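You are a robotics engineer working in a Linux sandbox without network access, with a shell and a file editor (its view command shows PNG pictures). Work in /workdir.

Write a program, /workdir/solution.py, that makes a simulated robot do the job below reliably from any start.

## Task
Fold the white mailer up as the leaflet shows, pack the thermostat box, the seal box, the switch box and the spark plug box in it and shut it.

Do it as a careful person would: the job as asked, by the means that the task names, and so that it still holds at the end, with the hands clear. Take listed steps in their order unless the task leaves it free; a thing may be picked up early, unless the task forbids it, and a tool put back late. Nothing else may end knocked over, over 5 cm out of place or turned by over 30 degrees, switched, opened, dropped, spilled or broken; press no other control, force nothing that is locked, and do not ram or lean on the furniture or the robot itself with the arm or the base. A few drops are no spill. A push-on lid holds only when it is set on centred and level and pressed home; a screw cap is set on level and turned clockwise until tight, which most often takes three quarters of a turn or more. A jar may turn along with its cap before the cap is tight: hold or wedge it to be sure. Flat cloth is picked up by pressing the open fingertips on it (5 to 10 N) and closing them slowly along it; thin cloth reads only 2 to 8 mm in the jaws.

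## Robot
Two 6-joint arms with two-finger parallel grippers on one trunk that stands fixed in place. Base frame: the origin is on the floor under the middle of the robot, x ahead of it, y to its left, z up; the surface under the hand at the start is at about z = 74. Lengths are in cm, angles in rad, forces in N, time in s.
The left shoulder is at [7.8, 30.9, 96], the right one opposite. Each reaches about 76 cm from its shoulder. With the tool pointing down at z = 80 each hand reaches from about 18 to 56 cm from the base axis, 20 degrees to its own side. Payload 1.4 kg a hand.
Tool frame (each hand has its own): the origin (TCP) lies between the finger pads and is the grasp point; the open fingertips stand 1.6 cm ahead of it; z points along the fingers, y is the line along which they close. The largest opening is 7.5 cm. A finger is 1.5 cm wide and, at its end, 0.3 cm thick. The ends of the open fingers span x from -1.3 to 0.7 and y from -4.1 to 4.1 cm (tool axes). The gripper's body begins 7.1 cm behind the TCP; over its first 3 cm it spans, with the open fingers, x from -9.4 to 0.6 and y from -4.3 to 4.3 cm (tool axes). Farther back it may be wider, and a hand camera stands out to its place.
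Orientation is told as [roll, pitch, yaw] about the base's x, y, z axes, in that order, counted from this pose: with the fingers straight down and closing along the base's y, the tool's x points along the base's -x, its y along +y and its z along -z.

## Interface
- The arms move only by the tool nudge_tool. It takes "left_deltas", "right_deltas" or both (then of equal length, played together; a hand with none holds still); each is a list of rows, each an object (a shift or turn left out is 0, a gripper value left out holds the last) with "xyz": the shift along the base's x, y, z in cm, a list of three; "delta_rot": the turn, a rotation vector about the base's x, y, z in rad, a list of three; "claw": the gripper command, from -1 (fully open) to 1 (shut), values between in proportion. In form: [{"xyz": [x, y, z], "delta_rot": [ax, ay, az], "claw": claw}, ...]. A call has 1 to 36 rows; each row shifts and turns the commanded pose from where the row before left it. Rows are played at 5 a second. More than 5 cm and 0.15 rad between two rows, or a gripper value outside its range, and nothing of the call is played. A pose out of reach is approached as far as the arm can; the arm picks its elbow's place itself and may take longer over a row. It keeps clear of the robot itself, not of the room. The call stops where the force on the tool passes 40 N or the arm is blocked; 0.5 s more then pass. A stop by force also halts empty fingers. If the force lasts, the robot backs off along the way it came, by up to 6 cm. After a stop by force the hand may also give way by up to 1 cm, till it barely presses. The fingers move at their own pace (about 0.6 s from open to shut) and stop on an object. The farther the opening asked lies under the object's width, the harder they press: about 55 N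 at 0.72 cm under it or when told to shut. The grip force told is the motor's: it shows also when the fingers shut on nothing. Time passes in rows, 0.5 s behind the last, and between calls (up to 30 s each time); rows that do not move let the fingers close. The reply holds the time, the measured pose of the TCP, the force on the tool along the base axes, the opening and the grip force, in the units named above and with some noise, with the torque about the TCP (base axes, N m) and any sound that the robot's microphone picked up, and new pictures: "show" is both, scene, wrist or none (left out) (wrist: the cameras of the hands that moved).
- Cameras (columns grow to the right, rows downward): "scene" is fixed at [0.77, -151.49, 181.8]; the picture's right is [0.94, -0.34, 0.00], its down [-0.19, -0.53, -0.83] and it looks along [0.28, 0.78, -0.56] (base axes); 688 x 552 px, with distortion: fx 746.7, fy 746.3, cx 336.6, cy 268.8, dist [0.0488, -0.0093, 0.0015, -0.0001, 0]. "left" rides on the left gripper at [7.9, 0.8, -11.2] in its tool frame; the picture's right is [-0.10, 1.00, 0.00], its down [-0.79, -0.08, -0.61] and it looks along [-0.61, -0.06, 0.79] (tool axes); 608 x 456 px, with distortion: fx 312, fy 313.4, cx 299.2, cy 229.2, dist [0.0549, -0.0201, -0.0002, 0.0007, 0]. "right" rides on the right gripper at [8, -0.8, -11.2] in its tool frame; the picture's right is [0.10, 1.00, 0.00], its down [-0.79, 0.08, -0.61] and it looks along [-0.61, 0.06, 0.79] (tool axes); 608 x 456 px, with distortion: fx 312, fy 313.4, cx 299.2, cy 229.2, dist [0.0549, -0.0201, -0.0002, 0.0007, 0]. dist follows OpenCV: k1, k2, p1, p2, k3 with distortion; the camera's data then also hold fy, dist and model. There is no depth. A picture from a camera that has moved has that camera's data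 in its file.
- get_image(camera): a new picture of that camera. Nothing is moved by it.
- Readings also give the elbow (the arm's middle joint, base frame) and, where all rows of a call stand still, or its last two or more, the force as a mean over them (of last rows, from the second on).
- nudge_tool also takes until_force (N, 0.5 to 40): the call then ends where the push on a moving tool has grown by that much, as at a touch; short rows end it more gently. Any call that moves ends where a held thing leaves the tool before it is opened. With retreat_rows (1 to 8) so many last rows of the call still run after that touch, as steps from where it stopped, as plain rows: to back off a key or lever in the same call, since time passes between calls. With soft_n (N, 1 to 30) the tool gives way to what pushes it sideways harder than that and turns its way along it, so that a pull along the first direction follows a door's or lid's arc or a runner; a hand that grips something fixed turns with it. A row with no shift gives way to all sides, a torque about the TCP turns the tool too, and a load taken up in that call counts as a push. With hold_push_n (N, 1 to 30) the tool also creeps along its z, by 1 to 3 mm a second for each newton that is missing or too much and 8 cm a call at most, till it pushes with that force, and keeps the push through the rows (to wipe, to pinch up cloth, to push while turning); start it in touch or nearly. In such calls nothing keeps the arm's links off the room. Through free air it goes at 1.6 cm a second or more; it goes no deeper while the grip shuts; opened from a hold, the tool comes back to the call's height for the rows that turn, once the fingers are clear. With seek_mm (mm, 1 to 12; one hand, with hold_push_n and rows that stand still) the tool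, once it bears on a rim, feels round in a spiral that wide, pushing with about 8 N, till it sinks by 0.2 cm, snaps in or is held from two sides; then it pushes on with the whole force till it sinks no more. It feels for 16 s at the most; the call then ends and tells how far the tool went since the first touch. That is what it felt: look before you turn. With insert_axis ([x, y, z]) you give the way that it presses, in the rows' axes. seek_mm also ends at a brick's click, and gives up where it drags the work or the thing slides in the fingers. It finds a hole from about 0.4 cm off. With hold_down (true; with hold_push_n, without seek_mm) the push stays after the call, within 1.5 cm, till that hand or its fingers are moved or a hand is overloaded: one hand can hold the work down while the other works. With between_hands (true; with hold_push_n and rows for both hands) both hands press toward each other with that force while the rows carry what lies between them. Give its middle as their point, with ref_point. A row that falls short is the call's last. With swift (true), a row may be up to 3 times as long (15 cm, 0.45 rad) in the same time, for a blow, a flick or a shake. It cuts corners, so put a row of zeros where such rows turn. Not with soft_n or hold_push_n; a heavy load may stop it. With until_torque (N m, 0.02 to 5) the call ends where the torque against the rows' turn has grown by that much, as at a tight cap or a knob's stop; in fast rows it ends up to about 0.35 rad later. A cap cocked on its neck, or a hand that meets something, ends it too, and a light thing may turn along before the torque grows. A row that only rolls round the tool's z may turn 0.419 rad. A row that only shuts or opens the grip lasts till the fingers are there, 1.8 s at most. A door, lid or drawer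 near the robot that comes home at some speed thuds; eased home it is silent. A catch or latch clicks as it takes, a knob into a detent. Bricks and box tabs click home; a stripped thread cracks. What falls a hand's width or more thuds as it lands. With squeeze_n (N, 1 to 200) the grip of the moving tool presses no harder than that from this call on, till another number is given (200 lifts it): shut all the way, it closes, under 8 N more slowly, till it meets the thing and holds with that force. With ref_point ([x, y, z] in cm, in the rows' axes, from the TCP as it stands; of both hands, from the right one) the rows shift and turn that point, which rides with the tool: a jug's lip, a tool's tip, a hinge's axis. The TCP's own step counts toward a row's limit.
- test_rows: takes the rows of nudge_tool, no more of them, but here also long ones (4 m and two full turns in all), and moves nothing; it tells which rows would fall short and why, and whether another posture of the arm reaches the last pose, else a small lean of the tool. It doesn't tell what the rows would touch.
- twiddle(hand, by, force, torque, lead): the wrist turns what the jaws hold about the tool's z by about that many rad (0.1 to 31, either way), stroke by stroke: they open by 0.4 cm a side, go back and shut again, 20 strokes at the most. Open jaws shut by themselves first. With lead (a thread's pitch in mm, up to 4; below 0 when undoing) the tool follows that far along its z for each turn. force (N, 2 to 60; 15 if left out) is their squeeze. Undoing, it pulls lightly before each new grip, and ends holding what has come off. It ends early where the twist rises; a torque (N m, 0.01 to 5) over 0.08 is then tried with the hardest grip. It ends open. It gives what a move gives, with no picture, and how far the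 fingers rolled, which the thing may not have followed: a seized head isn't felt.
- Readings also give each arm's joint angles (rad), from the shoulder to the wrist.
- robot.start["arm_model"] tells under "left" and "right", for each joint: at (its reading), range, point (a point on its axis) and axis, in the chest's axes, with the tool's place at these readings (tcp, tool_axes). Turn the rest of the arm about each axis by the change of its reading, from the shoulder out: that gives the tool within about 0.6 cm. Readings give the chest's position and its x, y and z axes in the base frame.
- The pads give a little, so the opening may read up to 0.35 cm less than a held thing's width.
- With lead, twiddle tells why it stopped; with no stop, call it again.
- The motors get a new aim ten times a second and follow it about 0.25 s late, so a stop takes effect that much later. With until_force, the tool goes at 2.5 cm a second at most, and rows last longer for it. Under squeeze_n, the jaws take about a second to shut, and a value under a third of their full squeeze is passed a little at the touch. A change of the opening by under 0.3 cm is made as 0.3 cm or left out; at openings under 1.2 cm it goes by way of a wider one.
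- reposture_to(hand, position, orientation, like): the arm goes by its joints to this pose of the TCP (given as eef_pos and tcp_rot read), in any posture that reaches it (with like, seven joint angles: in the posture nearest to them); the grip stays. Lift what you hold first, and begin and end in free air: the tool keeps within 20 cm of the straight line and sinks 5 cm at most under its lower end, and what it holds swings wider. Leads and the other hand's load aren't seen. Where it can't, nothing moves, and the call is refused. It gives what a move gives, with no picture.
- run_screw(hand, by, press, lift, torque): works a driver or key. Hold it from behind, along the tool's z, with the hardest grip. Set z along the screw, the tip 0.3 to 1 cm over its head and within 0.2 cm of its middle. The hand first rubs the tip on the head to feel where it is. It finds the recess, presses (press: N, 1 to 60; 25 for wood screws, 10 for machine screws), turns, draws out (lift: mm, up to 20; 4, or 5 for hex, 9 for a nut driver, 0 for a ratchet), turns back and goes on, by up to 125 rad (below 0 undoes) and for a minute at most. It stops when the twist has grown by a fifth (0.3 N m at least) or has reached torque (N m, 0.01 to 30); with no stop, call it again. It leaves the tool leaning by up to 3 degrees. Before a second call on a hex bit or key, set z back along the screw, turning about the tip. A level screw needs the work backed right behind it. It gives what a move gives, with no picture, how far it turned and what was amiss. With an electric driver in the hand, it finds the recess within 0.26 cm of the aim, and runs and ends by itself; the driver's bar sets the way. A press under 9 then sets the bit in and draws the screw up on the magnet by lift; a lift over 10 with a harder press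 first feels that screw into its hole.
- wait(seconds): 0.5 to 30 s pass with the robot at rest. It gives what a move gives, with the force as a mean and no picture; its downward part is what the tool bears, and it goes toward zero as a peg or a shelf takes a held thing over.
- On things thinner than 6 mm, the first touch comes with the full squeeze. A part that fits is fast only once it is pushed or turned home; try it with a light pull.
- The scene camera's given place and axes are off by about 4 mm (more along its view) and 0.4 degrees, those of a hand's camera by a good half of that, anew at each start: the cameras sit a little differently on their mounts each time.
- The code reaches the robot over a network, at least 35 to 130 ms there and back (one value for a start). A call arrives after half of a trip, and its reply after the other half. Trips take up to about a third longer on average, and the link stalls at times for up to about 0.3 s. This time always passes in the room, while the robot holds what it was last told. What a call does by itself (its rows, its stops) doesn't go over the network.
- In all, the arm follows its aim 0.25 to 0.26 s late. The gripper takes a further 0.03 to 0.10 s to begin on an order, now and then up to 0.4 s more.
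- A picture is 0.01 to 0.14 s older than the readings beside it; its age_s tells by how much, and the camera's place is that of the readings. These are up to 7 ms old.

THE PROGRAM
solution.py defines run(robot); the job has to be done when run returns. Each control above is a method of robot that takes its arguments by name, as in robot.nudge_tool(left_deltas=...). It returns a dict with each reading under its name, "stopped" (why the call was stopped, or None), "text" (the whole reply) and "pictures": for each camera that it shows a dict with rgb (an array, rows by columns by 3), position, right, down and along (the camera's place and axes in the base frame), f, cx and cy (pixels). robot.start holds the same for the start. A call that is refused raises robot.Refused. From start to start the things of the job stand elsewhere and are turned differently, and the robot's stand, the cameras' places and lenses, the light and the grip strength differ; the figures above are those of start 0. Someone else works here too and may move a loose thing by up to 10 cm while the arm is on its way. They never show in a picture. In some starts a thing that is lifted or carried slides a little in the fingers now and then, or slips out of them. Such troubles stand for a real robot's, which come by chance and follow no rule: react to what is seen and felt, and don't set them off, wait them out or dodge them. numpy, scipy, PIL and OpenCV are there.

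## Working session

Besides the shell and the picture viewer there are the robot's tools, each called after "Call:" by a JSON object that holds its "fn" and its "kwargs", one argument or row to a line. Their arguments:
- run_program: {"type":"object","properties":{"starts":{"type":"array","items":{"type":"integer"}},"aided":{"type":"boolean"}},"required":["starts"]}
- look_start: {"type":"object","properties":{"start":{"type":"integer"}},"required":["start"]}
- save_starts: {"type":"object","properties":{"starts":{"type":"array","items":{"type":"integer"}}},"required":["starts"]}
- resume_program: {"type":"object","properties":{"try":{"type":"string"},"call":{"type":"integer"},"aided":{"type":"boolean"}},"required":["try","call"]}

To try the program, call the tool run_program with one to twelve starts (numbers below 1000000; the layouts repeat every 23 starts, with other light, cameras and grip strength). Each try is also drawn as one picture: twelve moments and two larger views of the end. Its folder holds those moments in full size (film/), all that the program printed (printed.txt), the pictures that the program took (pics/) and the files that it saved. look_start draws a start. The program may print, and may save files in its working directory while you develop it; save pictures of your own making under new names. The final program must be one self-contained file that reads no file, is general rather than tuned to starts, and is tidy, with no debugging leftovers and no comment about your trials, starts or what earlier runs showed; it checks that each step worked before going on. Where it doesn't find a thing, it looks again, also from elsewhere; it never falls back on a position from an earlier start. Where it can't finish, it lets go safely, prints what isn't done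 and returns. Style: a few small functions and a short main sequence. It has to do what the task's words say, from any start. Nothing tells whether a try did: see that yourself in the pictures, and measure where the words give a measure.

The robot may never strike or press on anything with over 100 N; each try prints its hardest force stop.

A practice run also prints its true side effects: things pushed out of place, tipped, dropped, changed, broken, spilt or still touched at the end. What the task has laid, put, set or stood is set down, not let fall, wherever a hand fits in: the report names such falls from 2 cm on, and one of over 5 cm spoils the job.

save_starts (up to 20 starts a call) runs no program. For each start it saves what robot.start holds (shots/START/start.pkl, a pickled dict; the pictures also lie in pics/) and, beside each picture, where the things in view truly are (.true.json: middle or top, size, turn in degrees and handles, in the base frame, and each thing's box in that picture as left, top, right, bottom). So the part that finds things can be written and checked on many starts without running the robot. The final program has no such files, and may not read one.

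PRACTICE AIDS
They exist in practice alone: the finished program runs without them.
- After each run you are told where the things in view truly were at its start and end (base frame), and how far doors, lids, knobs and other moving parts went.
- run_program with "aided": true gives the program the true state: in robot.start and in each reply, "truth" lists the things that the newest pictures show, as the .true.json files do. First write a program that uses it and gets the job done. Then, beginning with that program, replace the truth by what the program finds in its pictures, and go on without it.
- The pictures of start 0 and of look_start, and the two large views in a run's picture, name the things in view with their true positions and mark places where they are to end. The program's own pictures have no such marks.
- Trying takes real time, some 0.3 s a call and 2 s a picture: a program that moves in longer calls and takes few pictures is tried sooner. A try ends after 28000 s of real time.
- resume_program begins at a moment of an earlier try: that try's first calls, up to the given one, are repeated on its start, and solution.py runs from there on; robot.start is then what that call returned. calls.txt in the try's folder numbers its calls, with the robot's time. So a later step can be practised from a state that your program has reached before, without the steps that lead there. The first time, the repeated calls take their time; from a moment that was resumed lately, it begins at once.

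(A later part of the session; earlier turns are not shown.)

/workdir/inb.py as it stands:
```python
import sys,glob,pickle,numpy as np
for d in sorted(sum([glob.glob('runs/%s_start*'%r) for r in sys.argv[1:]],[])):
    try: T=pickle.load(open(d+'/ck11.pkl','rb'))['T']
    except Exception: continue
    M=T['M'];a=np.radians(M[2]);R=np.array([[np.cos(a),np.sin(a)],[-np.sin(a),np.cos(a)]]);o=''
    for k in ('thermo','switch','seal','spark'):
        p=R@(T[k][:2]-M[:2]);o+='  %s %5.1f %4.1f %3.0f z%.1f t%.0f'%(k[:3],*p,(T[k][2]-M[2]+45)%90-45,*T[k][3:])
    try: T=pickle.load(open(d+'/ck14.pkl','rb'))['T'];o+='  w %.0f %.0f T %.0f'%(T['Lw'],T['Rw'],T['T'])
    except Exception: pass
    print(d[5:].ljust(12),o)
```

Call:
{"fn": "run_program", "kwargs": {
  "starts": [2,4,7,10,11,12],
  "aided": true
}}

```text
start 2: the program ran to its end; ended at 948 s after 592 calls; force stops 0; side effects: none; picture: runs/063_start2/film.png
truly, at the start (base frame, cm): white mailer middle [45.1, 6.9, 74.1], turned 176.0 degrees; thermostat box middle [56.4, 34.7, 75.3], turned -3.0 degrees; white mailer inside top [45.1, 6.5, 74.3], turned 176.0 degrees; seal box middle [35.0, 37.4, 74.9], turned 155.0 degrees; switch box middle [50.3, -29.3, 75.3], turned -33.0 degrees; spark plug box middle [59.8, -43.9, 75.1], turned 169.0 degrees; white mailer right front ear middle [34.9, 15.5, 74.1], turned to -0.0 degrees (shut 90.0, open 0.0); white mailer right wall top middle [30.2, 7.9, 74.1], turned to -0.0 degrees (shut 90.0, open 0.0); white mailer right inner wall middle [27.0, 8.1, 74.1], turned to -0.0 degrees (shut 90.0, open 0.0); white mailer right outer wall middle [33.4, 7.7, 74.1], turned to -0.0 degrees (shut 90.0, open 0.0); white mailer front wall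 middle [45.6, 14.9, 74.1], turned to 0.0 degrees (shut 90.0, open 0.0); white mailer right back ear middle [33.9, -0.3, 74.1], turned to 0.0 degrees (shut 90.0, open 0.0); white mailer right lid wing middle [34.3, -8.4, 74.1], turned to 0.0 degrees (shut 90.0, open 0.0); white mailer back wall middle [44.6, -1.1, 74.1], turned to -0.0 degrees (shut 90.0, open 0.0); white mailer lid middle [44.1, -9.0, 74.1], turned to -0.0 degrees (shut 90.0, open 0.0); white mailer tuck flap middle [43.6, -16.5, 74.1], turned to -0.0 degrees (shut 90.0, open 0.0)
truly, at the end (base frame, cm): white mailer middle [40.5, 33.5, 74.1], turned -76.0 degrees; thermostat box middle [41.1, 36.2, 75.6], turned 12.0 degrees; white mailer inside top [40.9, 33.6, 74.3], turned -76.0 degrees; seal box middle [40.9, 37.9, 77.8], turned -171.0 degrees; switch box middle [43.0, 30.8, 75.6], turned 17.0 degrees; spark plug box middle [42.7, 30.8, 78.0], turned -76.0 degrees; white mailer tuck flap middle [41.7, 33.8, 90.2], turned to 72.8 degrees (shut 90.0, open 0.0); white mailer right lid wing middle [44.7, 26.6, 84.6], turned to 88.6 degrees (shut 90.0, open 0.0); white mailer lid middle [44.8, 34.6, 84.9], turned to 8.6 degrees (shut 90.0, open 0.0); white mailer right wall top middle [42.5, 25.2, 80.0], turned to 82.6 degrees (shut 90.0, open 0.0); white mailer front wall middle [35.5, 32.3, 77.0], turned to 89.9 degrees (shut 90.0, open 0.0); white mailer right inner wall middle [42.4, 25.6, 77.2], turned to 96.7 degrees (shut 90.0, open 0.0); white mailer right outer wall middle [42.6, 24.9, 77.1], turned to 89.6 degrees (shut 90.0, open 0.0); white mailer left lid wing middle [40.9, 41.7, 84.6], turned to 85.4 degrees (shut 90.0, open 0.0); white mailer left wall top middle [38.4, 41.8,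 80.0], turned to 85.7 degrees (shut 90.0, open 0.0); white mailer back wall middle [45.5, 34.8, 77.1], turned to 89.5 degrees (shut 90.0, open 0.0)
truly, parts that move: white mailer right front ear turns from 90 (shut) to 0 (open) degrees: -0 at the start, -16.6 to 156.2 on the way, 89.4 at the end; white mailer right wall top turns from 90 (shut) to 0 (open) degrees: -0 at the start, -0 to 98.2 on the way, 82.6 at the end; white mailer right inner wall turns from 90 (shut) to 0 (open) degrees: -0 at the start, -0 to 110.2 on the way, 96.7 at the end; white mailer right outer wall turns from 90 (shut) to 0 (open) degrees: -0 at the start, -0 to 90.4 on the way, 89.6 at the end; white mailer front wall turns from 90 (shut) to 0 (open) degrees: 0 at the start, 0 to 142.4 on the way, 89.9 at the end; white mailer right back ear turns from 90 (shut) to 0 (open) degrees: 0 at the start, -56.5 to 152.9 on the way, 89.4 at the end; white mailer right lid wing turns from 90 (shut) to 0 (open) degrees: 0 at the start, 0 to 156.3 on the way, 88.6 at the end; white mailer back wall turns from 90 (shut) to 0 (open) degrees: -0 at the start, -0 to 154.4 on the way, 89.5 at the end
Stopped: a pose is out of reach. Not done: shut the lid

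start 4: the program ran to its end; ended at 864 s after 534 calls; force stops 0; side effects: none; picture: runs/063_start4/film.png
truly, at the start (base frame, cm): white mailer middle [46.0, -11.7, 74.1], turned -146.0 degrees; thermostat box middle [40.1, 29.8, 75.3], turned 40.0 degrees; white mailer inside top [46.2, -12.0, 74.3], turned -146.0 degrees; seal box middle [36.1, 10.7, 74.9], turned -91.0 degrees; switch box middle [37.8, -31.7, 75.3], turned 127.0 degrees; spark plug box middle [30.8, -39.3, 75.1], turned -169.0 degrees; white mailer front wall middle [41.5, -5.0, 74.1], turned to 0.0 degrees (shut 90.0, open 0.0); white mailer right inner wall middle [31.0, -21.9, 74.1], turned to -0.0 degrees (shut 90.0, open 0.0); white mailer right wall top middle [33.6, -20.1, 74.1], turned to -0.0 degrees (shut 90.0, open 0.0); white mailer right back ear middle [41.6, -24.2, 74.1], turned to 0.0 degrees (shut 90.0, open 0.0); white mailer right outer wall middle [36.3, -18.3, 74.1], turned to -0.0 degrees (shut 90.0, open 0.0); white mailer left front ear middle [50.4, 0.9, 74.1], turned to -0.0 degrees (shut 90.0, open 0.0); white mailer right lid wing middle [46.9, -30.4, 74.1], turned to 0.0 degrees (shut 90.0, open 0.0); white mailer right front ear middle [32.7, -11.2, 74.1], turned to -0.0 degrees (shut 90.0, open 0.0); white mailer back wall middle [50.5, -18.3, 74.1], turned to -0.0 degrees (shut 90.0, open 0.0); white mailer lid middle [55.0, -24.9, 74.1], turned to -0.0 degrees (shut 90.0, open 0.0)
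truly, at the end (base frame, cm): white mailer middle [42.5, 0.0, 74.1], turned -94.0 degrees; thermostat box middle [42.6, 3.1, 75.6], turned -3.0 degrees; white mailer inside top [42.9, 0.0, 74.3], turned -94.0 degrees; seal box middle [42.5, 4.5, 77.8], turned -3.0 degrees; switch box middle [42.6, -2.9, 75.6], turned 177.0 degrees; spark plug box middle [43.3, -1.9, 78.0], turned -93.0 degrees; white mailer right lid wing middle [45.1, -7.8, 85.0], turned to 90.9 degrees (shut 90.0, open 0.0); white mailer left lid wing middle [46.1, 7.6, 85.0], turned to 85.8 degrees (shut 90.0, open 0.0); white mailer left wall top middle [43.1, 8.5, 80.0], turned to 83.2 degrees (shut 90.0, open 0.0); white mailer right wall top middle [42.0, -8.5, 80.0], turned to 81.0 degrees (shut 90.0, open 0.0); white mailer tuck flap middle [45.9, -0.2, 91.6], turned to 49.0 degrees (shut 90.0, open 0.0); white mailer left front ear middle [40.2, 8.7, 76.9], turned to 89.4 degrees (shut 90.0, open 0.0); white mailer left outer wall middle [43.1, 8.8, 77.1], turned to 89.6 degrees (shut 90.0, open 0.0); white mailer right outer wall middle [42.0, -8.8, 77.1], turned to 89.6 degrees (shut 90.0, open 0.0); white mailer left inner wall middle [43.1, 8.1, 77.2], turned to 96.0 degrees (shut 90.0, open 0.0); white mailer right inner wall middle [42.0, -8.1, 77.2], turned to 98.2 degrees (shut 90.0, open 0.0)
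truly, parts that move: white mailer front wall turns from 90 (shut) to 0 (open) degrees: 0 at the start, -0.2 to 142.4 on the way, 90 at the end; white mailer right inner wall turns from 90 (shut) to 0 (open) degrees: -0 at the start, -0 to 110.4 on the way, 98.2 at the end; white mailer right wall top turns from 90 (shut) to 0 (open) degrees: -0 at the start, -0 to 99.2 on the way, 81 at the end; white mailer right back ear turns from 90 (shut) to 0 (open) degrees: 0 at the start, -63.5 to 151.6 on the way, 89.5 at the end; white mailer right outer wall turns from 90 (shut) to 0 (open) degrees: -0 at the start, -0 to 90.4 on the way, 89.6 at the end; white mailer left front ear turns from 90 (shut) to 0 (open) degrees: -0 at the start, -16.7 to 155.7 on the way, 89.4 at the end; white mailer right lid wing turns from 90 (shut) to 0 (open) degrees: 0 at the start, 0 to 159.2 on the way, 90.9 at the end; white mailer right front ear turns from 90 (shut) to 0 (open) degrees: -0 at the start, -16.7 to 155.9 on the way, 89.4 at the end
Stopped: a pose is out of reach. Not done: fold the tuck flap, shut the lid

start 7: the program ran to its end; ended at 979 s after 612 calls; force stops 0; side effects: parcel lid is still touched; parcel flap is still touched; picture: runs/063_start7/film.png
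truly, at the start (base frame, cm): white mailer middle [53.6, -4.1, 74.1], turned 101.0 degrees; thermostat box middle [38.4, 23.9, 75.3], turned -26.0 degrees; white mailer inside top [53.2, -4.2, 74.3], turned 101.0 degrees; seal box middle [51.5, 30.3, 74.9], turned -41.0 degrees; switch box middle [40.5, -25.5, 75.3], turned 124.0 degrees; spark plug box middle [50.6, -50.1, 75.1], turned 117.0 degrees; white mailer left lid wing middle [39.9, -16.8, 74.1], turned to 0.0 degrees (shut 90.0, open 0.0); white mailer right lid wing middle [36.0, 2.4, 74.1], turned to 0.0 degrees (shut 90.0, open 0.0); white mailer lid middle [38.0, -7.2, 74.1], turned to -0.0 degrees (shut 90.0, open 0.0); white mailer tuck flap middle [30.6, -8.7, 74.1], turned to -0.0 degrees (shut 90.0, open 0.0); white mailer right back ear middle [43.8, 4.9, 74.1], turned to 0.0 degrees (shut 90.0, open 0.0); white mailer left back ear middle [48.0, -16.2, 74.1], turned to 0.0 degrees (shut 90.0, open 0.0); white mailer back wall middle [45.7, -5.7, 74.1], turned to -0.0 degrees (shut 90.0, open 0.0); white mailer right wall top middle [50.7, 10.6, 74.1], turned to -0.0 degrees (shut 90.0, open 0.0); white mailer right inner wall middle [50.1, 13.7, 74.1], turned to -0.0 degrees (shut 90.0, open 0.0); white mailer right outer wall middle [51.3, 7.4, 74.1], turned to -0.0 degrees (shut 90.0, open 0.0)
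truly, at the end (base frame, cm): white mailer middle [26.9, 20.9, 85.9], turned -10.0 degrees; thermostat box middle [24.5, 23.4, 88.1], turned 80.0 degrees; white mailer inside top [27.0, 21.3, 86.1], turned -10.0 degrees; seal box middle [23.8, 23.0, 90.5], turned 79.0 degrees; switch box middle [30.0, 22.2, 86.6], turned -100.0 degrees; spark plug box middle [30.1, 23.3, 89.1], turned -15.0 degrees; white mailer tuck flap middle [31.6, 23.2, 101.8], turned to 68.3 degrees (shut 90.0, open 0.0); white mailer lid middle [30.5, 25.9, 96.1], turned to 4.2 degrees (shut 90.0, open 0.0); white mailer left lid wing middle [22.1, 25.5, 98.3], turned to 66.6 degrees (shut 90.0, open 0.0); white mailer right lid wing middle [37.4, 22.5, 94.2], turned to 93.1 degrees (shut 90.0, open 0.0); white mailer left wall top middle [20.3, 22.4, 93.7], turned to 94.8 degrees (shut 90.0, open 0.0); white mailer back wall middle [28.5, 26.1, 88.5], turned to 88.8 degrees (shut 90.0, open 0.0); white mailer right wall top middle [36.5, 19.4, 89.4], turned to 81.2 degrees (shut 90.0, open 0.0); white mailer front wall middle [26.8, 15.9, 88.9], turned to 90.6 degrees (shut 90.0, open 0.0); white mailer left outer wall middle [19.2, 22.5, 91.0], turned to 89.5 degrees (shut 90.0, open 0.0); white mailer right inner wall middle [35.4, 19.5, 86.8], turned to 98.0 degrees (shut 90.0, open 0.0)
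truly, parts that move: white mailer left lid wing turns from 90 (shut) to 0 (open) degrees: 0 at the start, -0.5 to 145.6 on the way, 66.6 at the end; white mailer right lid wing turns from 90 (shut) to 0 (open) degrees: 0 at the start, 0 to 163.8 on the way, 93.1 at the end; white mailer lid turns from 90 (shut) to 0 (open) degrees: -0 at the start, -14.7 to 30.4 on the way, 4.2 at the end; white mailer tuck flap turns from 90 (shut) to 0 (open) degrees: -0 at the start, -0 to 137.6 on the way, 68.3 at the end; white mailer right back ear turns from 90 (shut) to 0 (open) degrees: 0 at the start, -59.3 to 148.6 on the way, 89.4 at the end; white mailer left back ear turns from 90 (shut) to 0 (open) degrees: 0 at the start, -59.3 to 141.7 on the way, 89.4 at the end; white mailer back wall turns from 90 (shut) to 0 (open) degrees: -0 at the start, -0 to 155.2 on the way, 88.8 at the end; white mailer right wall top turns from 90 (shut) to 0 (open) degrees: -0 at the start, -0 to 98.6 on the way, 81.2 at the end

start 10: the program ran to its end; ended at 1003 s after 626 calls; force stops 0; side effects: none; picture: runs/063_start10/film.png
truly, at the start (base frame, cm): white mailer middle [42.2, -2.6, 74.1], turned -86.0 degrees; thermostat box middle [49.8, 17.7, 75.3], turned 45.0 degrees; white mailer inside top [42.6, -2.6, 74.3], turned -86.0 degrees; seal box middle [53.3, 30.8, 74.9], turned -37.0 degrees; switch box middle [35.6, -35.3, 75.3], turned 53.0 degrees; spark plug box middle [32.7, -54.9, 75.1], turned -136.0 degrees; white mailer right front ear middle [35.0, -13.8, 74.1], turned to -0.0 degrees (shut 90.0, open 0.0); white mailer right inner wall middle [43.3, -20.7, 74.1], turned to -0.0 degrees (shut 90.0, open 0.0); white mailer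 right wall top middle [43.1, -17.5, 74.1], turned to -0.0 degrees (shut 90.0, open 0.0); white mailer right outer wall middle [42.9, -14.3, 74.1], turned to -0.0 degrees (shut 90.0, open 0.0); white mailer front wall middle [34.2, -3.1, 74.1], turned to 0.0 degrees (shut 90.0, open 0.0); white mailer right back ear middle [50.8, -12.8, 74.1], turned to 0.0 degrees (shut 90.0, open 0.0); white mailer back wall middle [50.2, -2.1, 74.1], turned to -0.0 degrees (shut 90.0, open 0.0); white mailer right lid wing middle [58.7, -11.3, 74.1], turned to 0.0 degrees (shut 90.0, open 0.0); white mailer left front ear middle [33.6, 7.6, 74.1], turned to -0.0 degrees (shut 90.0, open 0.0); nail brush middle [55.9, -45.0, 75.7], turned -85.0 degrees
truly, at the end (base frame, cm): white mailer left wall top middle [38.4, 9.6, 79.9], turned to 90.7 degrees (shut 90.0, open 0.0); white mailer right wall top middle [37.8, -7.4, 80.0], turned to 83.1 degrees (shut 90.0, open 0.0); white mailer left outer wall middle [38.4, 9.9, 77.1], turned to 89.5 degrees (shut 90.0, open 0.0); white mailer left lid wing middle [38.4, 8.8, 77.6], turned to 88.9 degrees (shut 90.0, open 0.0); white mailer left inner wall middle [38.3, 9.2, 77.1], turned to 88.6 degrees (shut 90.0, open 0.0); white mailer right outer wall middle [37.8, -7.8, 77.1], turned to 89.6 degrees (shut 90.0, open 0.0); white mailer right lid wing middle [37.9, -6.6, 77.6], turned to 89.0 degrees (shut 90.0, open 0.0); white mailer right inner wall middle [37.8, -7.0, 77.2], turned to 96.1 degrees (shut 90.0, open 0.0); white mailer lid middle [38.1, 1.1, 79.7], turned to 91.3 degrees (shut 90.0, open 0.0); white mailer front wall middle [32.9, 1.3, 77.0], turned to 89.1 degrees (shut 90.0, open 0.0); white mailer tuck flap middle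 [33.2, 1.3, 76.9], turned to 88.3 degrees (shut 90.0, open 0.0); white mailer back wall middle [43.1, 0.9, 77.1], turned to 91.3 degrees (shut 90.0, open 0.0); nail brush middle [55.9, -45.0, 75.7], turned -85.0 degrees; sponge middle [65.9, 31.0, 75.6]
truly, parts that move: white mailer right front ear turns from 90 (shut) to 0 (open) degrees: -0 at the start, -21.4 to 158.7 on the way, 89.4 at the end; white mailer right inner wall turns from 90 (shut) to 0 (open) degrees: -0 at the start, -0 to 110.5 on the way, 96.1 at the end; white mailer right wall top turns from 90 (shut) to 0 (open) degrees: -0 at the start, -0 to 97.8 on the way, 83.1 at the end; white mailer right outer wall turns from 90 (shut) to 0 (open) degrees: -0 at the start, -0 to 90.4 on the way, 89.6 at the end; white mailer front wall turns from 90 (shut) to 0 (open) degrees: 0 at the start, 0 to 144.2 on the way, 89.1 at the end; white mailer right back ear turns from 90 (shut) to 0 (open) degrees: 0 at the start, -58.1 to 143.8 on the way, 89.5 at the end; white mailer back wall turns from 90 (shut) to 0 (open) degrees: -0 at the start, -0 to 154.8 on the way, 91.3 at the end; white mailer right lid wing turns from 90 (shut) to 0 (open) degrees: 0 at the start, -1.3 to 151.6 on the way, 89 at the end

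start 11: the program ran to its end; ended at 1182 s after 738 calls; force stops 0; side effects: none; picture: runs/063_start11/film.png
truly, at the start (base frame, cm): white mailer middle [48.6, -0.5, 74.1], turned 107.0 degrees; thermostat box middle [29.9, 34.8, 75.3], turned 179.0 degrees; white mailer inside top [48.3, -0.6, 74.3], turned 107.0 degrees; seal box middle [44.3, 32.7, 74.9], turned -87.0 degrees; switch box middle [51.6, -46.1, 75.3], turned -164.0 degrees; spark plug box middle [32.8, -33.3, 75.1], turned -158.0 degrees; white mailer right lid wing middle [30.5, 4.2, 74.1], turned to 0.0 degrees (shut 90.0, open 0.0); white mailer right back ear middle [37.9, 7.5, 74.1], turned to 0.0 degrees (shut 90.0, open 0.0); white mailer right wall top middle [44.2, 13.9, 74.1], turned to -0.0 degrees (shut 90.0, open 0.0); white mailer right inner wall middle [43.3, 16.9, 74.1], turned to -0.0 degrees (shut 90.0, open 0.0); white mailer right outer wall middle [45.2, 10.8, 74.1], turned to -0.0 degrees (shut 90.0, open 0.0); white mailer tuck flap middle [26.2, -7.4, 74.1], turned to -0.0 degrees (shut 90.0, open 0.0); white mailer left lid wing middle [36.3, -14.6, 74.1], turned to 0.0 degrees (shut 90.0, open 0.0); white mailer lid middle [33.4, -5.2, 74.1], turned to -0.0 degrees (shut 90.0, open 0.0); white mailer back wall middle [40.9, -2.8, 74.1], turned to -0.0 degrees (shut 90.0, open 0.0); white mailer left back ear middle [44.3, -13.1, 74.1], turned to 0.0 degrees (shut 90.0, open 0.0)
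truly, at the end (base frame, cm): white mailer middle [32.3, 0.9, 74.1], turned -86.0 degrees; thermostat box middle [33.9, 4.4, 75.6], turned -174.0 degrees; white mailer inside top [32.7, 0.9, 74.3], turned -86.0 degrees; seal box middle [33.6, 5.9, 77.8], turned 5.0 degrees; switch box middle [34.3, -2.0, 75.6], turned -173.0 degrees; spark plug box middle [34.5, -0.4, 78.0], turned -84.0 degrees; white mailer left lid wing middle [33.9, 9.2, 84.5], turned to 75.3 degrees (shut 90.0, open 0.0); white mailer right lid wing middle [34.9, -6.4, 84.5], turned to 96.0 degrees (shut 90.0, open 0.0); white mailer tuck flap middle [33.0, 0.9, 90.3], turned to 65.4 degrees (shut 90.0, open 0.0); white mailer left wall top middle [31.7, 9.4, 79.9], turned to 94.8 degrees (shut 90.0, open 0.0); white mailer right wall top middle [32.9, -7.6, 80.0], turned to 81.1 degrees (shut 90.0, open 0.0); white mailer left outer wall middle [31.6, 9.7, 77.1], turned to 89.5 degrees (shut 90.0, open 0.0); white mailer lid middle [36.5, 1.2, 84.8], turned to 12.0 degrees (shut 90.0, open 0.0); white mailer left inner wall middle [31.7, 9.0, 77.1], turned to 84.4 degrees (shut 90.0, open 0.0); white mailer right outer wall middle [32.9, -8.0, 77.1], turned to 89.6 degrees (shut 90.0, open 0.0); white mailer right inner wall middle [32.8, -7.3, 77.2], turned to 98.1 degrees (shut 90.0, open 0.0)
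truly, parts that move: white mailer right lid wing turns from 90 (shut) to 0 (open) degrees: 0 at the start, -0.4 to 167.9 on the way, 96 at the end; white mailer right back ear turns from 90 (shut) to 0 (open) degrees: 0 at the start, -53.2 to 149 on the way, 89.4 at the end; white mailer right wall top turns from 90 (shut) to 0 (open) degrees: -0 at the start, -0 to 98.1 on the way, 81.1 at the end; white mailer right inner wall turns from 90 (shut) to 0 (open) degrees: -0 at the start, -0 to 110.6 on the way, 98.1 at the end; white mailer right outer wall turns from 90 (shut) to 0 (open) degrees: -0 at the start, -0 to 90.4 on the way, 89.6 at the end; white mailer tuck flap turns from 90 (shut) to 0 (open) degrees: -0 at the start, -0 to 139.9 on the way, 65.4 at the end; white mailer left lid wing turns from 90 (shut) to 0 (open) degrees: 0 at the start, -0.7 to 144.9 on the way, 75.3 at the end; white mailer lid turns from 90 (shut) to 0 (open) degrees: -0 at the start, -11.3 to 27.8 on the way, 12 at the end
Stopped: it did not come out right. Not done: shut the lid

start 12: the program ran to its end; ended at 734 s after 459 calls; force stops 0; side effects: none; picture: runs/063_start12/film.png
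truly, at the start (base frame, cm): white mailer middle [53.1, -1.7, 74.1], turned 42.0 degrees; thermostat box middle [55.0, 26.3, 75.3], turned -40.0 degrees; white mailer inside top [52.8, -1.4, 74.3], turned 42.0 degrees; seal box middle [55.7, 48.8, 74.9], turned -167.0 degrees; switch box middle [40.4, -31.0, 75.3], turned 99.0 degrees; spark plug box middle [57.4, -30.2, 75.1], turned -3.0 degrees; white mailer left inner wall middle [39.7, -13.9, 74.1], turned to -0.0 degrees (shut 90.0, open 0.0); white mailer left back ear middle [39.8, -3.1, 74.1], turned to 0.0 degrees (shut 90.0, open 0.0); white mailer left lid wing middle [35.1, 3.5, 74.1], turned to 0.0 degrees (shut 90.0, open 0.0); white mailer left wall top middle [42.0, -11.8, 74.1], turned to -0.0 degrees (shut 90.0, open 0.0); white mailer left outer wall middle [44.4, -9.6, 74.1], turned to -0.0 degrees (shut 90.0, open 0.0); white mailer lid middle [42.3, 10.1, 74.1], turned to -0.0 degrees (shut 90.0, open 0.0); white mailer left front ear middle [50.5, -14.7, 74.1], turned to -0.0 degrees (shut 90.0, open 0.0); white mailer back wall middle [47.6, 4.3, 74.1], turned to -0.0 degrees (shut 90.0, open 0.0); white mailer tuck flap middle [37.2, 15.7, 74.1], turned to -0.0 degrees (shut 90.0, open 0.0); white mailer front wall middle [58.5, -7.6, 74.1], turned to 0.0 degrees (shut 90.0, open 0.0)
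truly, at the end (base frame, cm): white mailer middle [40.0, 1.5, 74.1], turned -87.0 degrees; thermostat box middle [55.0, 26.3, 75.3], turned -40.0 degrees; white mailer inside top [40.4, 1.6, 74.3], turned -87.0 degrees; seal box middle [55.7, 48.8, 74.9], turned -167.0 degrees; switch box middle [39.3, -44.9, 75.3], turned 155.0 degrees; spark plug box middle [57.4, -30.2, 75.1], turned -3.0 degrees; white mailer right inner wall middle [40.9, -12.1, 78.5], turned to 64.1 degrees (shut 90.0, open 0.0); white mailer right lid wing middle [49.2, -7.7, 84.4], turned to 1.4 degrees (shut 90.0, open 0.0); white mailer left front ear middle [33.6, 11.9, 76.9], turned to -11.7 degrees (shut 90.0, open 0.0); white mailer right wall top middle [40.9, -13.1, 75.7], turned to 39.7 degrees (shut 90.0, open 0.0); white mailer left lid wing middle [48.0, 11.9, 84.4], turned to 0.3 degrees (shut 90.0, open 0.0); white mailer right front ear middle [37.5, -7.4, 77.0], turned to 81.7 degrees (shut 90.0, open 0.0); white mailer left inner wall middle [38.9, 19.6, 74.3], turned to 0.1 degrees (shut 90.0, open 0.0); white mailer right outer wall middle [40.8, -10.1, 74.8], turned to 12.8 degrees (shut 90.0, open 0.0); white mailer left wall top middle [39.1, 16.5, 74.2], turned to 0.2 degrees (shut 90.0, open 0.0); white mailer right back ear middle [44.5, -7.0, 77.5], turned to 82.1 degrees (shut 90.0, open 0.0)
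truly, parts that move: white mailer left inner wall turns from 90 (shut) to 0 (open) degrees: -0 at the start, -0 to 0.1 on the way, 0.1 at the end; white mailer left back ear turns from 90 (shut) to 0 (open) degrees: 0 at the start, -45.2 to 0.1 on the way, -17.9 at the end; white mailer left lid wing turns from 90 (shut) to 0 (open) degrees: 0 at the start, 0 to 0.3 on the way, 0.3 at the end; white mailer left wall top turns from 90 (shut) to 0 (open) degrees: -0 at the start, -0 to 0.2 on the way, 0.2 at the end; white mailer left outer wall turns from 90 (shut) to 0 (open) degrees: -0 at the start, -0 to 4 on the way, 0.8 at the end; white mailer lid turns from 90 (shut) to 0 (open) degrees: -0 at the start, -10 to 1.5 on the way, -0.7 at the end; white mailer left front ear turns from 90 (shut) to 0 (open) degrees: -0 at the start, -27.9 to 0.1 on the way, -11.7 at the end; white mailer back wall turns from 90 (shut) to 0 (open) degrees: -0 at the start, -0 to 151.2 on the way, 71.6 at the end
Stopped: the arm fell short. Not done: fold the first side, turn to the other side, fold the second side, pack the thermostat box, pack the switch box, pack the seal box, pack the spark plug box, fold the left wing, fold the right wing, fold the tuck flap, shut the lid
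```

```bash
cd /workdir; N=11 W=150 ./S 063; python3 inb.py 063
```

```text
== runs/063_start10 624 t1002 peels 3 drags 0
## 14 shut the lid (call 554)
580 t924 shut:1472>follow:1461 T=138 >>['stopped in row 4 (left hand): the held thing left the tool; the commanded pose is now the measured one']
583 t928 shut:1472>follow:1461 spark(40.0 -1.1 -92 z4.0 t0) Lw=88 Lid=56 T=145 >>['stopped in row 4 (left hand): the held thing left the tool; the com
  JUDGE lid 91 -> 50 true 50.5
NOT OK shut the lid
END
== runs/063_start11 738 t1182 peels 3 drags 0
## 14 shut the lid (call 522)
548 t886 shut:1472>follow:1461 M(36.9 0.6 -93 z0.1 t0) Lid=23 >>['stopped in row 4 (left hand): the held thing left the tool; the commanded pose is no
  JUDGE lid 90 -> 10 true 11.6
NOT OK shut the lid
566   see l put_in_place:1517>take_front:1177>approach:845>check_place:835 0.38/0.33 NO err(0.73 -0.16 -0.1) sd 0.19 tuck 91/62 +wing 104/96
603 t970 shut:1472>follow:1461 M(34.8 0.3 -89 z0.1 t0) thermo(36.7 3.7 179 z1.6 t0) seal(36.5 5.2 0 z3.8 t0) switch(36.3 -2.6 -176 z1.6 t0) spark(36.4
606 t975 shut:1472>follow:1461 T=137 >>['stopped in row 4 (left hand): the held thing left the tool; the commanded pose is now the measured one']
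618 t998 shut:1480>look:824>scan:863>travel:336 M(32.7 0.9 -87 z0.7 t6) thermo(34.7 4.4 -178 z1.9 t6) seal(34.6 5.9 4 z4.1 t6) switch(34.5 -1.8 -175 z
  JUDGE lid 90 -> 10 true 11.9
NOT OK shut the lid
659 t1057 shut:1472>follow:1461 M(35.6 0.2 -91 z0.2 t0) thermo(37.8 3.5 178 z1.6 t0) seal(37.6 5.1 -1 z3.8 t0) switch(37.1 -2.7 -179 z1.6 t0) spark(37
== runs/063_start12 459 t734 peels 3 drags 0
## 4 fold the first side (call 201)
NOT OK fold the first side
309 t502 fold_side:1320>roll:1279>approach:844>travel:336  >>["right hand out of reach, approached as far as the arm can: row 5 (row 5: the arm would 
STUCK fold_side:1320>roll:1279>approach:844>travel:336>stopped_row:436 the arm fell short
329   see r fold_side:1315>fold_ears:1261 0.06/0.15 NO err(0.49 -1.57 -3.4) sd 0.19 +back ear 90/82 +top 68/42 +inner 96/66 -back ear -27/-21
  JUDGE +outer 94 -> 10 true 17.4
NOT OK fold the first side
398   see r fold_side:1315>fold_ears:1261 0.26/0.19 NO err(0.38 -1.62 -2.3) sd 0.19 tuck 21/14 +back ear 90/82 +top 83/44 +inner 97/69 -back ear -24/-
  JUDGE +outer 87 -> 10 true 12.8
NOT OK fold the first side
STUCK  the arm fell short
== runs/063_start2 592 t948 peels 3 drags 0
## 14 shut the lid (call 521)
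559   see l shut:1480>look:825 0.01/0.10 NO err(13.87 -21.36 -80.6) sd 0.73 lid 90/2 tuck 90/72 +wing 93/86 -wing 96/89
560   see r shut:1480>look:825 0.00/0.00 NO err(13.87 -21.36 -80.6) sd 0.73 lid 90/2 tuck 90/72 +wing 93/86 -wing 96/89
562   see l shut:1480>look:825 0.20/0.27 NO err(12.27 -23.76 -53.6) sd 42.43 lid 90/2 tuck 90/72 +wing 93/86 -wing 96/89
563   see r shut:1480>look:825 0.00/0.24 NO err(12.27 -23.76 -53.6) sd 42.43 lid 90/2 tuck 90/72 +wing 93/86 -wing 96/89
565   see l shut:1480>look:825 0.00/0.49 NO err(13.57 -21.26 -80.6) sd 60.00 lid 90/2 tuck 90/72 +wing 93/86 -wing 96/89
566   see r shut:1480>look:825 0.00/0.00 NO err(13.57 -21.26 -80.6) sd 60.00 lid 90/2 tuck 90/72 +wing 93/86 -wing 96/89
568   see l shut:1480>look:825 0.06/0.26 NO err(0.37 -33.96 -17.6) sd 73.49 lid 90/2 tuck 90/73 +wing 93/86 -wing 96/89
569   see r shut:1480>look:825 0.00/0.26 NO err(0.37 -33.96 -17.6) sd 73.49 lid 90/2 tuck 90/73 +wing 93/86 -wing 96/89
STUCK shut:1480>look:828 the mailer is not to be seen
571 t930 back_off:1505>let_go:1494>release:918>grip:453 M(40.5 33.5 -76 z0.1 t0) thermo(41.1 36.2 12 z1.6 t0) seal(40.9 37.9 -171 z3.8 t0) switch(43.0
== runs/063_start4 534 t864 peels 3 drags 0
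## 7 pack the thermostat box (call 354)
368   see l pack:1372>check_place:835 0.28/0.17 NO err(-0.78 0.23 1.2) sd 0.21 
## 9 pack the seal box (call 404)
418   see l pack:1372>check_place:835 0.33/0.45 NO err(-0.86 0.25 1.3) sd 0.20 
## 13 fold the tuck flap (call 500)
  JUDGE tuck 54 -> -70 true 49.0
NOT OK fold the tuck flap
STUCK fold_tuck:1422>take_tuck:1392>approach:844>travel:331 a pose is out of reach
STUCK fold_tuck:1422>take_tuck:1392>approach:844>travel:331 a pose is out of reach
STUCK fold_tuck:1422>take_tuck:1392>approach:844>travel:331 a pose is out of reach
STUCK  a pose is out of reach
== runs/063_start7 610 t979 peels 2 drags 0
## 13 fold the tuck flap (call 497)
  JUDGE tuck 57 -> 120 true 49.8
## 14 shut the lid (call 514)
  JUDGE lid 90 -> 10 true 13.2
NOT OK shut the lid
598 t960 shut:1475 M(33.2 1.4 -89 z0.2 t0) thermo(35.1 4.7 1 z1.6 t0) seal(34.5 5.9 -1 z3.8 t0) switch(35.0 -1.1 -180 z1.6 t0) spark(36.1 -0.4 -94 z4.
605   see l shut:1480>look:825 0.00/0.20 NO err(12.81 -21.08 -81.3) sd 0.73 front 85/91 lid 90/4 tuck 90/68 +top 83/95 +inner 97/84 +wing 80/67 -wing 
606   see r shut:1480>look:825 0.00/0.00 NO err(12.81 -21.08 -81.3) sd 0.73 front 85/91 lid 90/4 tuck 90/68 +top 83/95 +inner 97/84 +wing 80/67 -wing 
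608   see l shut:1480>look:825 0.19/0.25 NO err(11.31 -22.98 -54.3) sd 42.43 front 85/91 lid 90/4 tuck 90/68 +top 83/95 +inner 97/84 +wing 80/67 -wing
609   see r shut:1480>look:825 0.00/0.14 NO err(11.31 -22.98 -54.3) sd 42.43 front 85/91 lid 90/4 tuck 90/68 +top 83/95 +inner 97/84 +wing 80/67 -wing
611   see l shut:1480>look:825 0.00/0.43 NO err(12.31 -20.88 -81.3) sd 60.00 front 85/91 lid 90/4 tuck 90/68 +top 83/95 +inner 97/84 +wing 80/67 -wing
063_start10    the  -3.2  1.0   1 z1.6 t0  swi   2.9  0.6   1 z1.6 t0  sea  -4.6  1.1  -1 z3.8 t0  spa   1.8  0.7  -1 z4.0 t0  w 85 86 T 50
063_start11    the  -3.2  1.6  -1 z1.6 t0  swi   2.8  1.1   2 z1.6 t0  sea  -4.8  1.4  -2 z3.8 t0  spa   1.5  1.1  -2 z4.0 t0  w 83 96 T 48
063_start2     the  -3.3  0.9   0 z1.6 t0  swi   2.7  1.3   1 z1.6 t0  sea  -4.5  1.2  -1 z3.8 t0  spa   1.8  1.1   0 z4.0 t0  w 86 89 T 50
063_start4     the  -3.0  0.3   1 z1.6 t0  swi   3.0  0.6   1 z1.6 t0  sea  -4.4  0.2   0 z3.8 t0  spa   1.8  1.3   1 z4.0 t0
063_start7     the  -3.1  1.1   1 z1.6 t0  swi   2.5  1.2   2 z1.6 t0  sea  -4.4  0.3   1 z3.8 t0  spa   1.9  1.1   0 z4.0 t0  w 83 93 T 50
```

```bash
cd /workdir; for s in 2 7 10; do ./SH 063 $s | head -16; echo; done
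```

```text
526 shut:1465 L(0.1 5.0 19.1)e(0.1 0.1 -0.1)F(-3 6 2)o4.35
527 L(0.2 4.6 17.2)e(0.2 -0.2 0.9)F(-1 5 5)o4.35 T=72 
528 L(0.1 4.7 17.0)e(0.1 -0.0 0.7)F(0 -0 5)o4.35 
529 L(-0.1 4.7 16.5)e(-0.1 0.2 1.1)F(1 1 7)o4.35 T=86 
530 L(-0.1 4.3 15.2)e(-0.1 -0.2 -0.2)F(0 2 8)o4.37 Lid=6 T=115 
531 L(-0.0 3.9 15.0)e(-0.0 0.1 0.6)F(1 4 7)o4.35 T=119 
532 L(-0.1 3.8 14.6)e(-0.1 0.0 0.2)F(2 -1 7)o4.35 
533 L(-0.2 2.6 12.6)e(-0.2 -0.4 -1.6)F(-3 3 3)o4.07 T=132 
534 L(0.2 3.1 12.9)e(0.2 0.1 -1.4)F(-4 5 -1)o4.12 Lid=1 
535 L(0.4 0.7 13.4)e(0.4 -1.1 -0.4)F(-2 5 0)o3.84 M(40.8 -0.1 -93) Lid=6 T=128 
536 L(0.4 1.1 13.7)e(0.4 -0.7 -0.2)F(3 -4 -1)o3.84 
537 L(-0.0 0.2 12.9)e(-0.0 -0.0 0.1)F(-2 4 2)o3.84 Lid=10 T=131 
538 L(-0.0 0.2 12.8)e(-0.0 -0.1 -0.0)F(1 -0 3)o3.84 
539 L(-0.3 -0.3 12.1)e(-0.3 0.7 0.6)F(-1 4 3)o3.92 Lid=13 T=136 
540 L(-0.3 -0.4 11.9)e(-0.3 0.6 0.4)F(2 1 4)o3.92 
541 L(-0.3 -1.2 10.7)e(-0.3 0.5 0.4)F(-0 3 2)o4.19 M(39.7 -0.1 -96) T=133 

519 shut:1465 L(-0.2 4.9 19.0)e(-0.2 -0.0 -0.2)F(-3 6 2)o4.40
520 L(-0.2 4.3 17.1)e(-0.2 -0.4 0.8)F(-2 5 4)o4.40 T=70 
521 L(-0.2 4.8 17.0)e(-0.2 -0.0 0.6)F(3 -5 2)o4.40 
522 L(-0.2 4.5 15.9)e(-0.2 -0.1 0.5)F(-1 5 6)o4.40 T=94 
523 L(-0.2 4.5 15.8)e(-0.2 -0.0 0.4)F(-1 1 6)o4.40 
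524 L(-0.2 3.8 14.6)e(-0.2 -0.1 0.1)F(-1 3 5)o4.40 Lid=8 T=116 
525 L(-0.2 3.8 14.6)e(-0.2 0.0 0.2)F(-1 2 6)o4.40 
526 L(-0.2 3.4 14.5)e(-0.2 0.4 0.2)F(-1 3 6)o4.12 
527 L(-0.2 3.3 14.5)e(-0.2 0.3 0.3)F(2 -5 4)o4.12 
528 L(0.1 1.2 12.8)e(0.1 -0.6 -1.1)F(-1 5 2)o3.84 Lid=14 T=123 B=91 
529 L(0.6 1.2 13.0)e(0.6 -0.6 -0.8)F(0 -1 -1)o3.84 M(39.9 0.7 -92) Lid=10 
530 L(0.1 0.2 12.7)e(0.1 -0.1 -0.1)F(-2 4 4)o3.84 Lid=16 
531 L(0.3 0.4 12.7)e(0.3 0.1 -0.1)F(-0 3 3)o3.84 
532 L(0.2 -0.5 11.8)e(0.2 0.4 0.4)F(-1 2 5)o3.91 Lid=24 
533 L(0.2 -0.8 11.3)e(0.2 0.1 -0.2)F(2 -1 6)o3.94 Lid=28 
534 L(-0.0 -0.8 11.0)e(-0.0 0.8 0.8)F(0 3 4)o4.03 T=130 

559 shut:1465 L(-0.0 4.9 19.0)e(-0.0 0.0 -0.2)F(-4 6 1)o4.41
560 L(-0.0 4.5 17.2)e(-0.0 -0.3 0.9)F(-2 6 4)o4.41 T=71 
561 L(0.0 4.5 16.8)e(0.0 -0.3 0.5)F(1 -2 4)o4.41 T=75 
562 L(0.0 4.6 16.1)e(0.0 0.1 0.7)F(0 1 5)o4.41 T=91 
563 L(-0.1 4.6 15.5)e(-0.1 0.1 0.2)F(-1 1 6)o4.41 T=104 
564 L(-0.0 3.8 14.6)e(-0.0 -0.0 0.1)F(-1 3 6)o4.41 Lid=7 T=118 
565 L(-0.0 3.8 14.5)e(-0.0 -0.0 0.0)F(2 -1 5)o4.41 
566 L(-0.1 2.6 12.9)e(-0.1 -0.4 -1.4)F(-2 3 3)o4.12 T=127 
567 L(0.1 3.1 13.4)e(0.1 0.1 -0.8)F(-3 4 1)o4.12 Lid=2 
568 L(0.3 1.0 13.5)e(0.3 -0.8 -0.4)F(-2 5 2)o3.86 M(39.6 1.3 -91) Lid=7 T=122 
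569 L(0.5 1.3 13.7)e(0.5 -0.5 -0.2)F(0 2 -0)o3.86 
570 L(0.0 0.5 13.4)e(0.0 0.2 0.6)F(0 4 3)o3.83 M(39.6 0.8 -92) Lid=10 
571 L(-0.1 0.5 13.1)e(-0.1 0.2 0.3)F(2 0 5)o3.86 
572 L(-0.4 -0.1 11.9)e(-0.4 0.9 0.5)F(-1 3 2)o3.94 Lid=16 T=133 
573 L(-0.4 -0.2 11.9)e(-0.4 0.7 0.4)F(0 4 3)o3.97 
574 L(-0.4 -0.8 11.2)e(-0.4 0.9 1.0)F(-0 4 5)o4.09 M(39.3 0.7 -92) Lid=22 
```

```bash
cd /workdir; ./SH 063 2 | sed -n '17,32p'; echo; ./SH 063 10 | sed -n '17,34p'; echo;  ./SH 063 11 | sed -n '8,26p'; C=140 ./LS 063 12 '## 4' 'NOT OK' | grep -v 'sweep' | sed -n '18,70p' | grep -v 'seat>grip\|seat>wait'
```

```text
542 L(-0.4 -1.4 10.6)e(-0.4 0.3 0.4)F(-2 3 4)o4.19 Lid=16 
543 L(-0.3 -1.4 9.8)e(-0.3 0.6 0.7)F(-1 3 3)o4.19 Lid=20 T=130 
544 L(-0.3 -1.7 9.6)e(-0.3 0.4 0.4)F(-0 3 6)o4.20 
545 L(-0.1 -1.8 8.2)e(-0.1 0.4 -0.1)F(-0 3 6)o4.84 M(39.2 0.0 -96) T=98 
546 L(0.2 -2.0 8.3)e(0.2 0.2 -0.0)F(-1 1 1)o4.83 M(38.8 0.1 -96) T=92 
547 L(0.2 -2.2 8.1)e(0.2 0.4 0.6)F(2 -4 7)o4.82 
548 L(0.2 -2.2 8.1)e(0.2 0.5 0.6)F(1 -4 9)o4.82 
549 L(0.2 -2.1 8.1)e(0.2 0.9 1.0)F(2 -6 12)o4.82 Lid=17 
550 L(0.1 -2.2 8.0)e(0.1 0.9 0.9)F(1 -3 16)o4.82 
551 L(-0.6 -2.2 8.5)e(-0.6 1.6 1.5)F(4 -3 14)o5.21 Lid=10 T=96 
552 L(-0.6 -2.3 8.4)e(-0.6 1.4 1.4)F(3 -1 19)o5.22 
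553 L(-0.5 -1.2 8.3)e(-0.5 3.1 2.5)F(3 -2 21)o5.22 M(38.9 0.1 -96 z0.9 t8) spark(41.1 -1.9 -95 z4.5 t8) Lid=18 
554 L(-0.6 -1.3 8.3)e(-0.6 3.0 2.5)F(3 -2 21)o5.22 
555 shut:1475 L(0.3 -4.4 14.3)e(0.3 -0.1 -0.3)F(-0 -0 -3)o5.19 | M(36.4 0.7 -94) Lid=6 T=67 
STUCK shut:1480>look:828 the mailer is not to be seen
STUCK shut:1463>brace:1225>travel a pose is out of reach

575 L(-0.4 -1.1 10.5)e(-0.4 0.5 0.3)F(2 -1 6)o4.09 Lid=26 
576 L(-0.4 -1.5 9.8)e(-0.4 0.6 0.6)F(-2 3 5)o4.21 Lid=31 
577 L(-0.4 -1.6 9.5)e(-0.4 0.5 0.3)F(3 -1 7)o4.21 
578 L(-0.4 -1.9 8.9)e(-0.4 0.3 0.6)F(-1 2 8)o4.58 Lid=36 T=128 
579 L(-0.2 -1.7 8.7)e(-0.2 0.5 0.4)F(1 1 10)o4.58 
580 L(-0.5 -1.2 8.6)e(-0.5 1.5 1.1)F(-0 -1 3)o4.12 T=138 >>r4
581 L(-0.4 -1.1 8.5)e(-0.4 1.5 1.0)F(2 -1 8)o4.15 Lid=33 
582 L(-0.4 -1.3 8.3)e(-0.4 1.3 0.8)F(1 0 9)o4.18 
583 L(-0.5 -2.0 7.8)e(-0.5 1.0 0.6)F(2 -0 4)o3.65 Lw=88 Lid=56 T=145 >>r4
584 L(-0.4 -2.5 7.5)e(-0.4 0.5 0.3)F(3 0 10)o3.65 
585 L(-0.2 -3.0 7.6)e(-0.2 0.1 0.5)F(-2 6 7)o3.68 M(38.7 0.9 -91) 
586 L(0.1 -4.1 7.1)e(0.1 -0.4 0.1)F(2 -2 13)o5.31 M(38.3 1.1 -91) Lid=67 T=122 
587 L(0.0 -4.2 7.1)e(0.0 -0.5 0.0)F(2 -3 14)o5.31 
588 L(0.1 -4.0 7.2)e(0.1 0.3 1.4)F(4 -5 22)o5.34 
589 L(-0.1 -2.7 6.7)e(-0.1 1.6 0.8)F(3 -2 20)o5.37 M(38.5 1.1 -91 z1.6 t16) spark(40.6 -0.7 -92 z5.0 t16) Lid=85 
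590 shut:1475 L(0.2 -4.5 14.5)e(0.2 -0.2 -0.1)F(-0 1 -2)o5.19 | M(38.5 1.1 -92) Lid=50 T=85 
 JUDGE lid 91 -> 50 true 50.5
NOT OK shut the lid

590 L(-0.1 2.2 14.8)e(-0.1 -0.8 0.5)F(3 -1 16)o4.18 T=105 
591 L(-0.0 1.2 11.6)e(-0.0 -0.6 -2.3)F(-3 4 2)o3.89 M(38.8 0.1 -89) T=131 Lid=20 
592 L(0.3 1.6 13.0)e(0.3 -0.2 -0.9)F(-1 -1 -2)o3.89 T=123 Lid=13 
593 L(0.0 0.4 12.8)e(0.0 0.1 0.0)F(-3 2 2)o3.89 T=119 Lid=19 
594 L(0.1 0.6 12.6)e(0.1 0.3 -0.2)F(4 -4 2)o3.89 
595 L(0.1 -0.1 12.0)e(0.1 0.8 0.5)F(-1 2 3)o3.89 T=124 Lid=24 Lt=86 
596 L(0.1 -0.1 11.9)e(0.1 0.8 0.4)F(-1 2 4)o3.92 
597 L(-0.5 -0.8 11.2)e(-0.5 0.9 1.0)F(-1 3 4)o4.00 M(38.0 -0.1 -91) T=132 
598 L(-0.5 -0.8 10.8)e(-0.5 0.8 0.6)F(2 2 6)o4.05 Lt=90 
599 L(-0.5 -0.7 10.4)e(-0.5 1.4 1.2)F(-2 4 5)o4.18 
600 L(-0.5 -0.9 10.1)e(-0.5 1.2 1.0)F(0 4 8)o4.20 Lt=95 
601 L(-0.3 -2.1 8.3)e(-0.3 0.1 0.0)F(1 4 7)o4.60 M(36.1 0.1 -90) T=124 Li=84 
602 L(-0.2 -2.2 8.3)e(-0.2 0.0 0.0)F(0 3 7)o4.60 
603 L(0.1 -2.2 8.1)e(0.1 0.5 0.6)F(-1 1 1)o4.18 M(34.8 0.3 -89) T=128 Lid=20 >>r4
604 L(-0.0 -2.4 8.0)e(0.2 0.4 0.5)F(3 -3 9)o4.18 
605 L(0.0 -2.4 8.0)e(0.0 0.3 0.5)F(-0 -1 13)o4.18 
606 L(-0.1 -2.0 8.3)e(-0.1 1.0 1.1)F(-0 -1 4)o3.67 T=137 >>r4
607 L(-0.0 -2.1 8.2)e(-0.0 0.9 1.0)F(0 -3 14)o3.67 
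608 L(0.0 -2.2 8.0)e(0.0 0.8 0.9)F(-0 -2 20)o3.67 
234 fold_ears>travel R(24.0 -0.0 6.9)e(-0.0 -0.0 -0.1)F(-3 -3 0)o4.00
235   see r fold_ears:1261 0.71 ok err(0.31 -1.61 -3.0) sd 0.17 -back ear -25/-21
236 fold_ears:1263 R(12.1 0.2 3.5)e(0.1 0.2 -0.0)F(-1 -1 -3)o4.00 | Rfe=88 
237 brace>travel R(15.9 7.5 5.7)e(-0.1 0.7 -0.3)F(-2 -7 1)o0.00
238 brace:1226 R(7.7 6.0 2.1)e(1.7 0.8 -0.9)F(7 7 -1)o0.00 | M(40.2 1.5 -86 z0.4 t2) B=81 
239 unbrace:1230 R(15.0 7.0 7.0)e(-0.0 0.2 -0.0)F(-1 -9 1)o0.00 | M(40.2 1.5 -86 z0.2 t0) 
240 roll>approach>travel R(25.9 -1.0 7.0)e(0.0 0.0 -0.1)F(2 3 -1)o0.00
241   see r roll>approach>check_place:835 0.90 ok err(0.25 -1.59 -2.6) sd 0.16 -back ear -25/-21
242 roll:1282 L(-4.7 -4.5 4.0)e(-0.2 0.2 -0.4)F(-1 -2 -1)o0.25 | M(40.3 2.0 -86 z1.0 t5) 
243 roll:1283 R(19.4 -0.9 0.9)e(-0.0 0.1 -0.1)F(3 2 -3)o0.00 | M(40.2 2.3 -86 z1.0 t4) 
244 roll:1284 L(-4.8 -5.2 3.0)e(-0.6 -0.2 -0.1)F(-3 -0 23)o0.25 R(19.3 -1.1 2.5)e(-0.1 -0.1 -0.1)F(3 3 -3)o0.00 | M(39.8 2.1 -85 z0.2 t0) Ro
245 roll:1285 R(9.9 -0.8 7.8)e(-0.6 -0.2 0.5)F(1 3 -0)o3.35 | Rbe=89 Ro=89 
246 roll:1287 R(7.9 -1.1 5.6)e(-0.4 -0.3 0.3)F(3 -5 8)o3.37 | Rt=72 Ri=31 
247 roll:1289 R(6.6 -0.9 1.6)e(-0.8 0.1 0.3)F(3 -3 1)o3.37 | Rt=76 Ri=78 
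248 roll:1291 R(8.0 -0.7 1.5)e(-0.4 0.3 0.3)F(-4 2 -1)o0.92 | Rt=68 Ri=112 
249 roll>grip R(7.8 -0.9 1.5)e(-0.4 0.3 0.3)F(-4 2 -1)o0.86
251 seat:1299 R(7.7 -1.0 2.7)e(-0.7 -0.0 -0.1)F(-1 -0 -3)o1.48 | Rt=65 
254 seat:1302 R(7.8 -1.4 2.3)e(-0.7 -0.4 0.1)F(-2 -4 20)o0.86
255 seat:1303 R(8.0 -1.0 2.6)e(-0.5 -0.0 0.8)F(0 -4 12)o0.86
257 seat:1299 R(7.9 -1.0 2.8)e(-0.6 -0.0 -0.0)F(-1 1 -3)o1.49
260 seat:1302 R(8.0 -1.9 0.7)e(-0.5 -0.9 -1.5)F(-4 2 11)o0.95 | Rt=75 Ri=105 
261 seat:1303 R(8.0 -1.4 1.0)e(-0.5 -0.4 -0.8)F(-0 -1 1)o0.94
263 seat:1299 R(8.2 -0.8 2.9)e(-0.2 0.2 0.1)F(0 -1 -2)o1.53 | Rt=71 
266 seat:1302 R(8.2 -1.8 1.9)e(-0.3 -0.8 -0.4)F(-3 -1 27)o0.86
267 seat:1303 R(8.1 -0.7 2.9)e(-0.3 0.3 1.1)F(1 -5 13)o0.88
269 seat:1299 R(8.1 -0.6 3.1)e(-0.4 0.4 0.3)F(-1 -1 -3)o1.49
272 seat:1302 R(8.0 -1.8 0.7)e(-0.4 -0.8 -1.5)F(-5 1 10)o0.95 | M(39.9 1.8 -86 z0.1 t0) Ri=106 
273 seat:1303 R(8.1 -1.2 1.0)e(-0.4 -0.2 -0.8)F(-0 -0 -0)o0.94
275 seat:1299 R(8.2 -0.7 3.0)e(-0.3 0.3 0.2)F(1 -0 -2)o1.53
278 seat:1302 R(8.3 -1.9 1.9)e(-0.2 -0.9 -0.3)F(-1 -1 28)o0.86
279 seat:1303 R(8.2 -0.8 3.0)e(-0.3 0.2 1.2)F(1 -5 15)o0.86
281 seat:1299 R(8.2 -0.7 3.2)e(-0.3 0.3 0.4)F(-1 -1 -3)o1.49
284 seat:1302 R(8.3 -1.8 2.0)e(-0.2 -0.8 -0.2)F(-2 -3 26)o0.86
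285 seat:1303 R(8.2 -0.8 3.0)e(-0.3 0.2 1.2)F(1 -5 15)o0.86
286 leave_wall:1213 R(8.1 -0.8 2.9)e(-0.3 0.2 1.2)F(2 -5 14)o0.86
```

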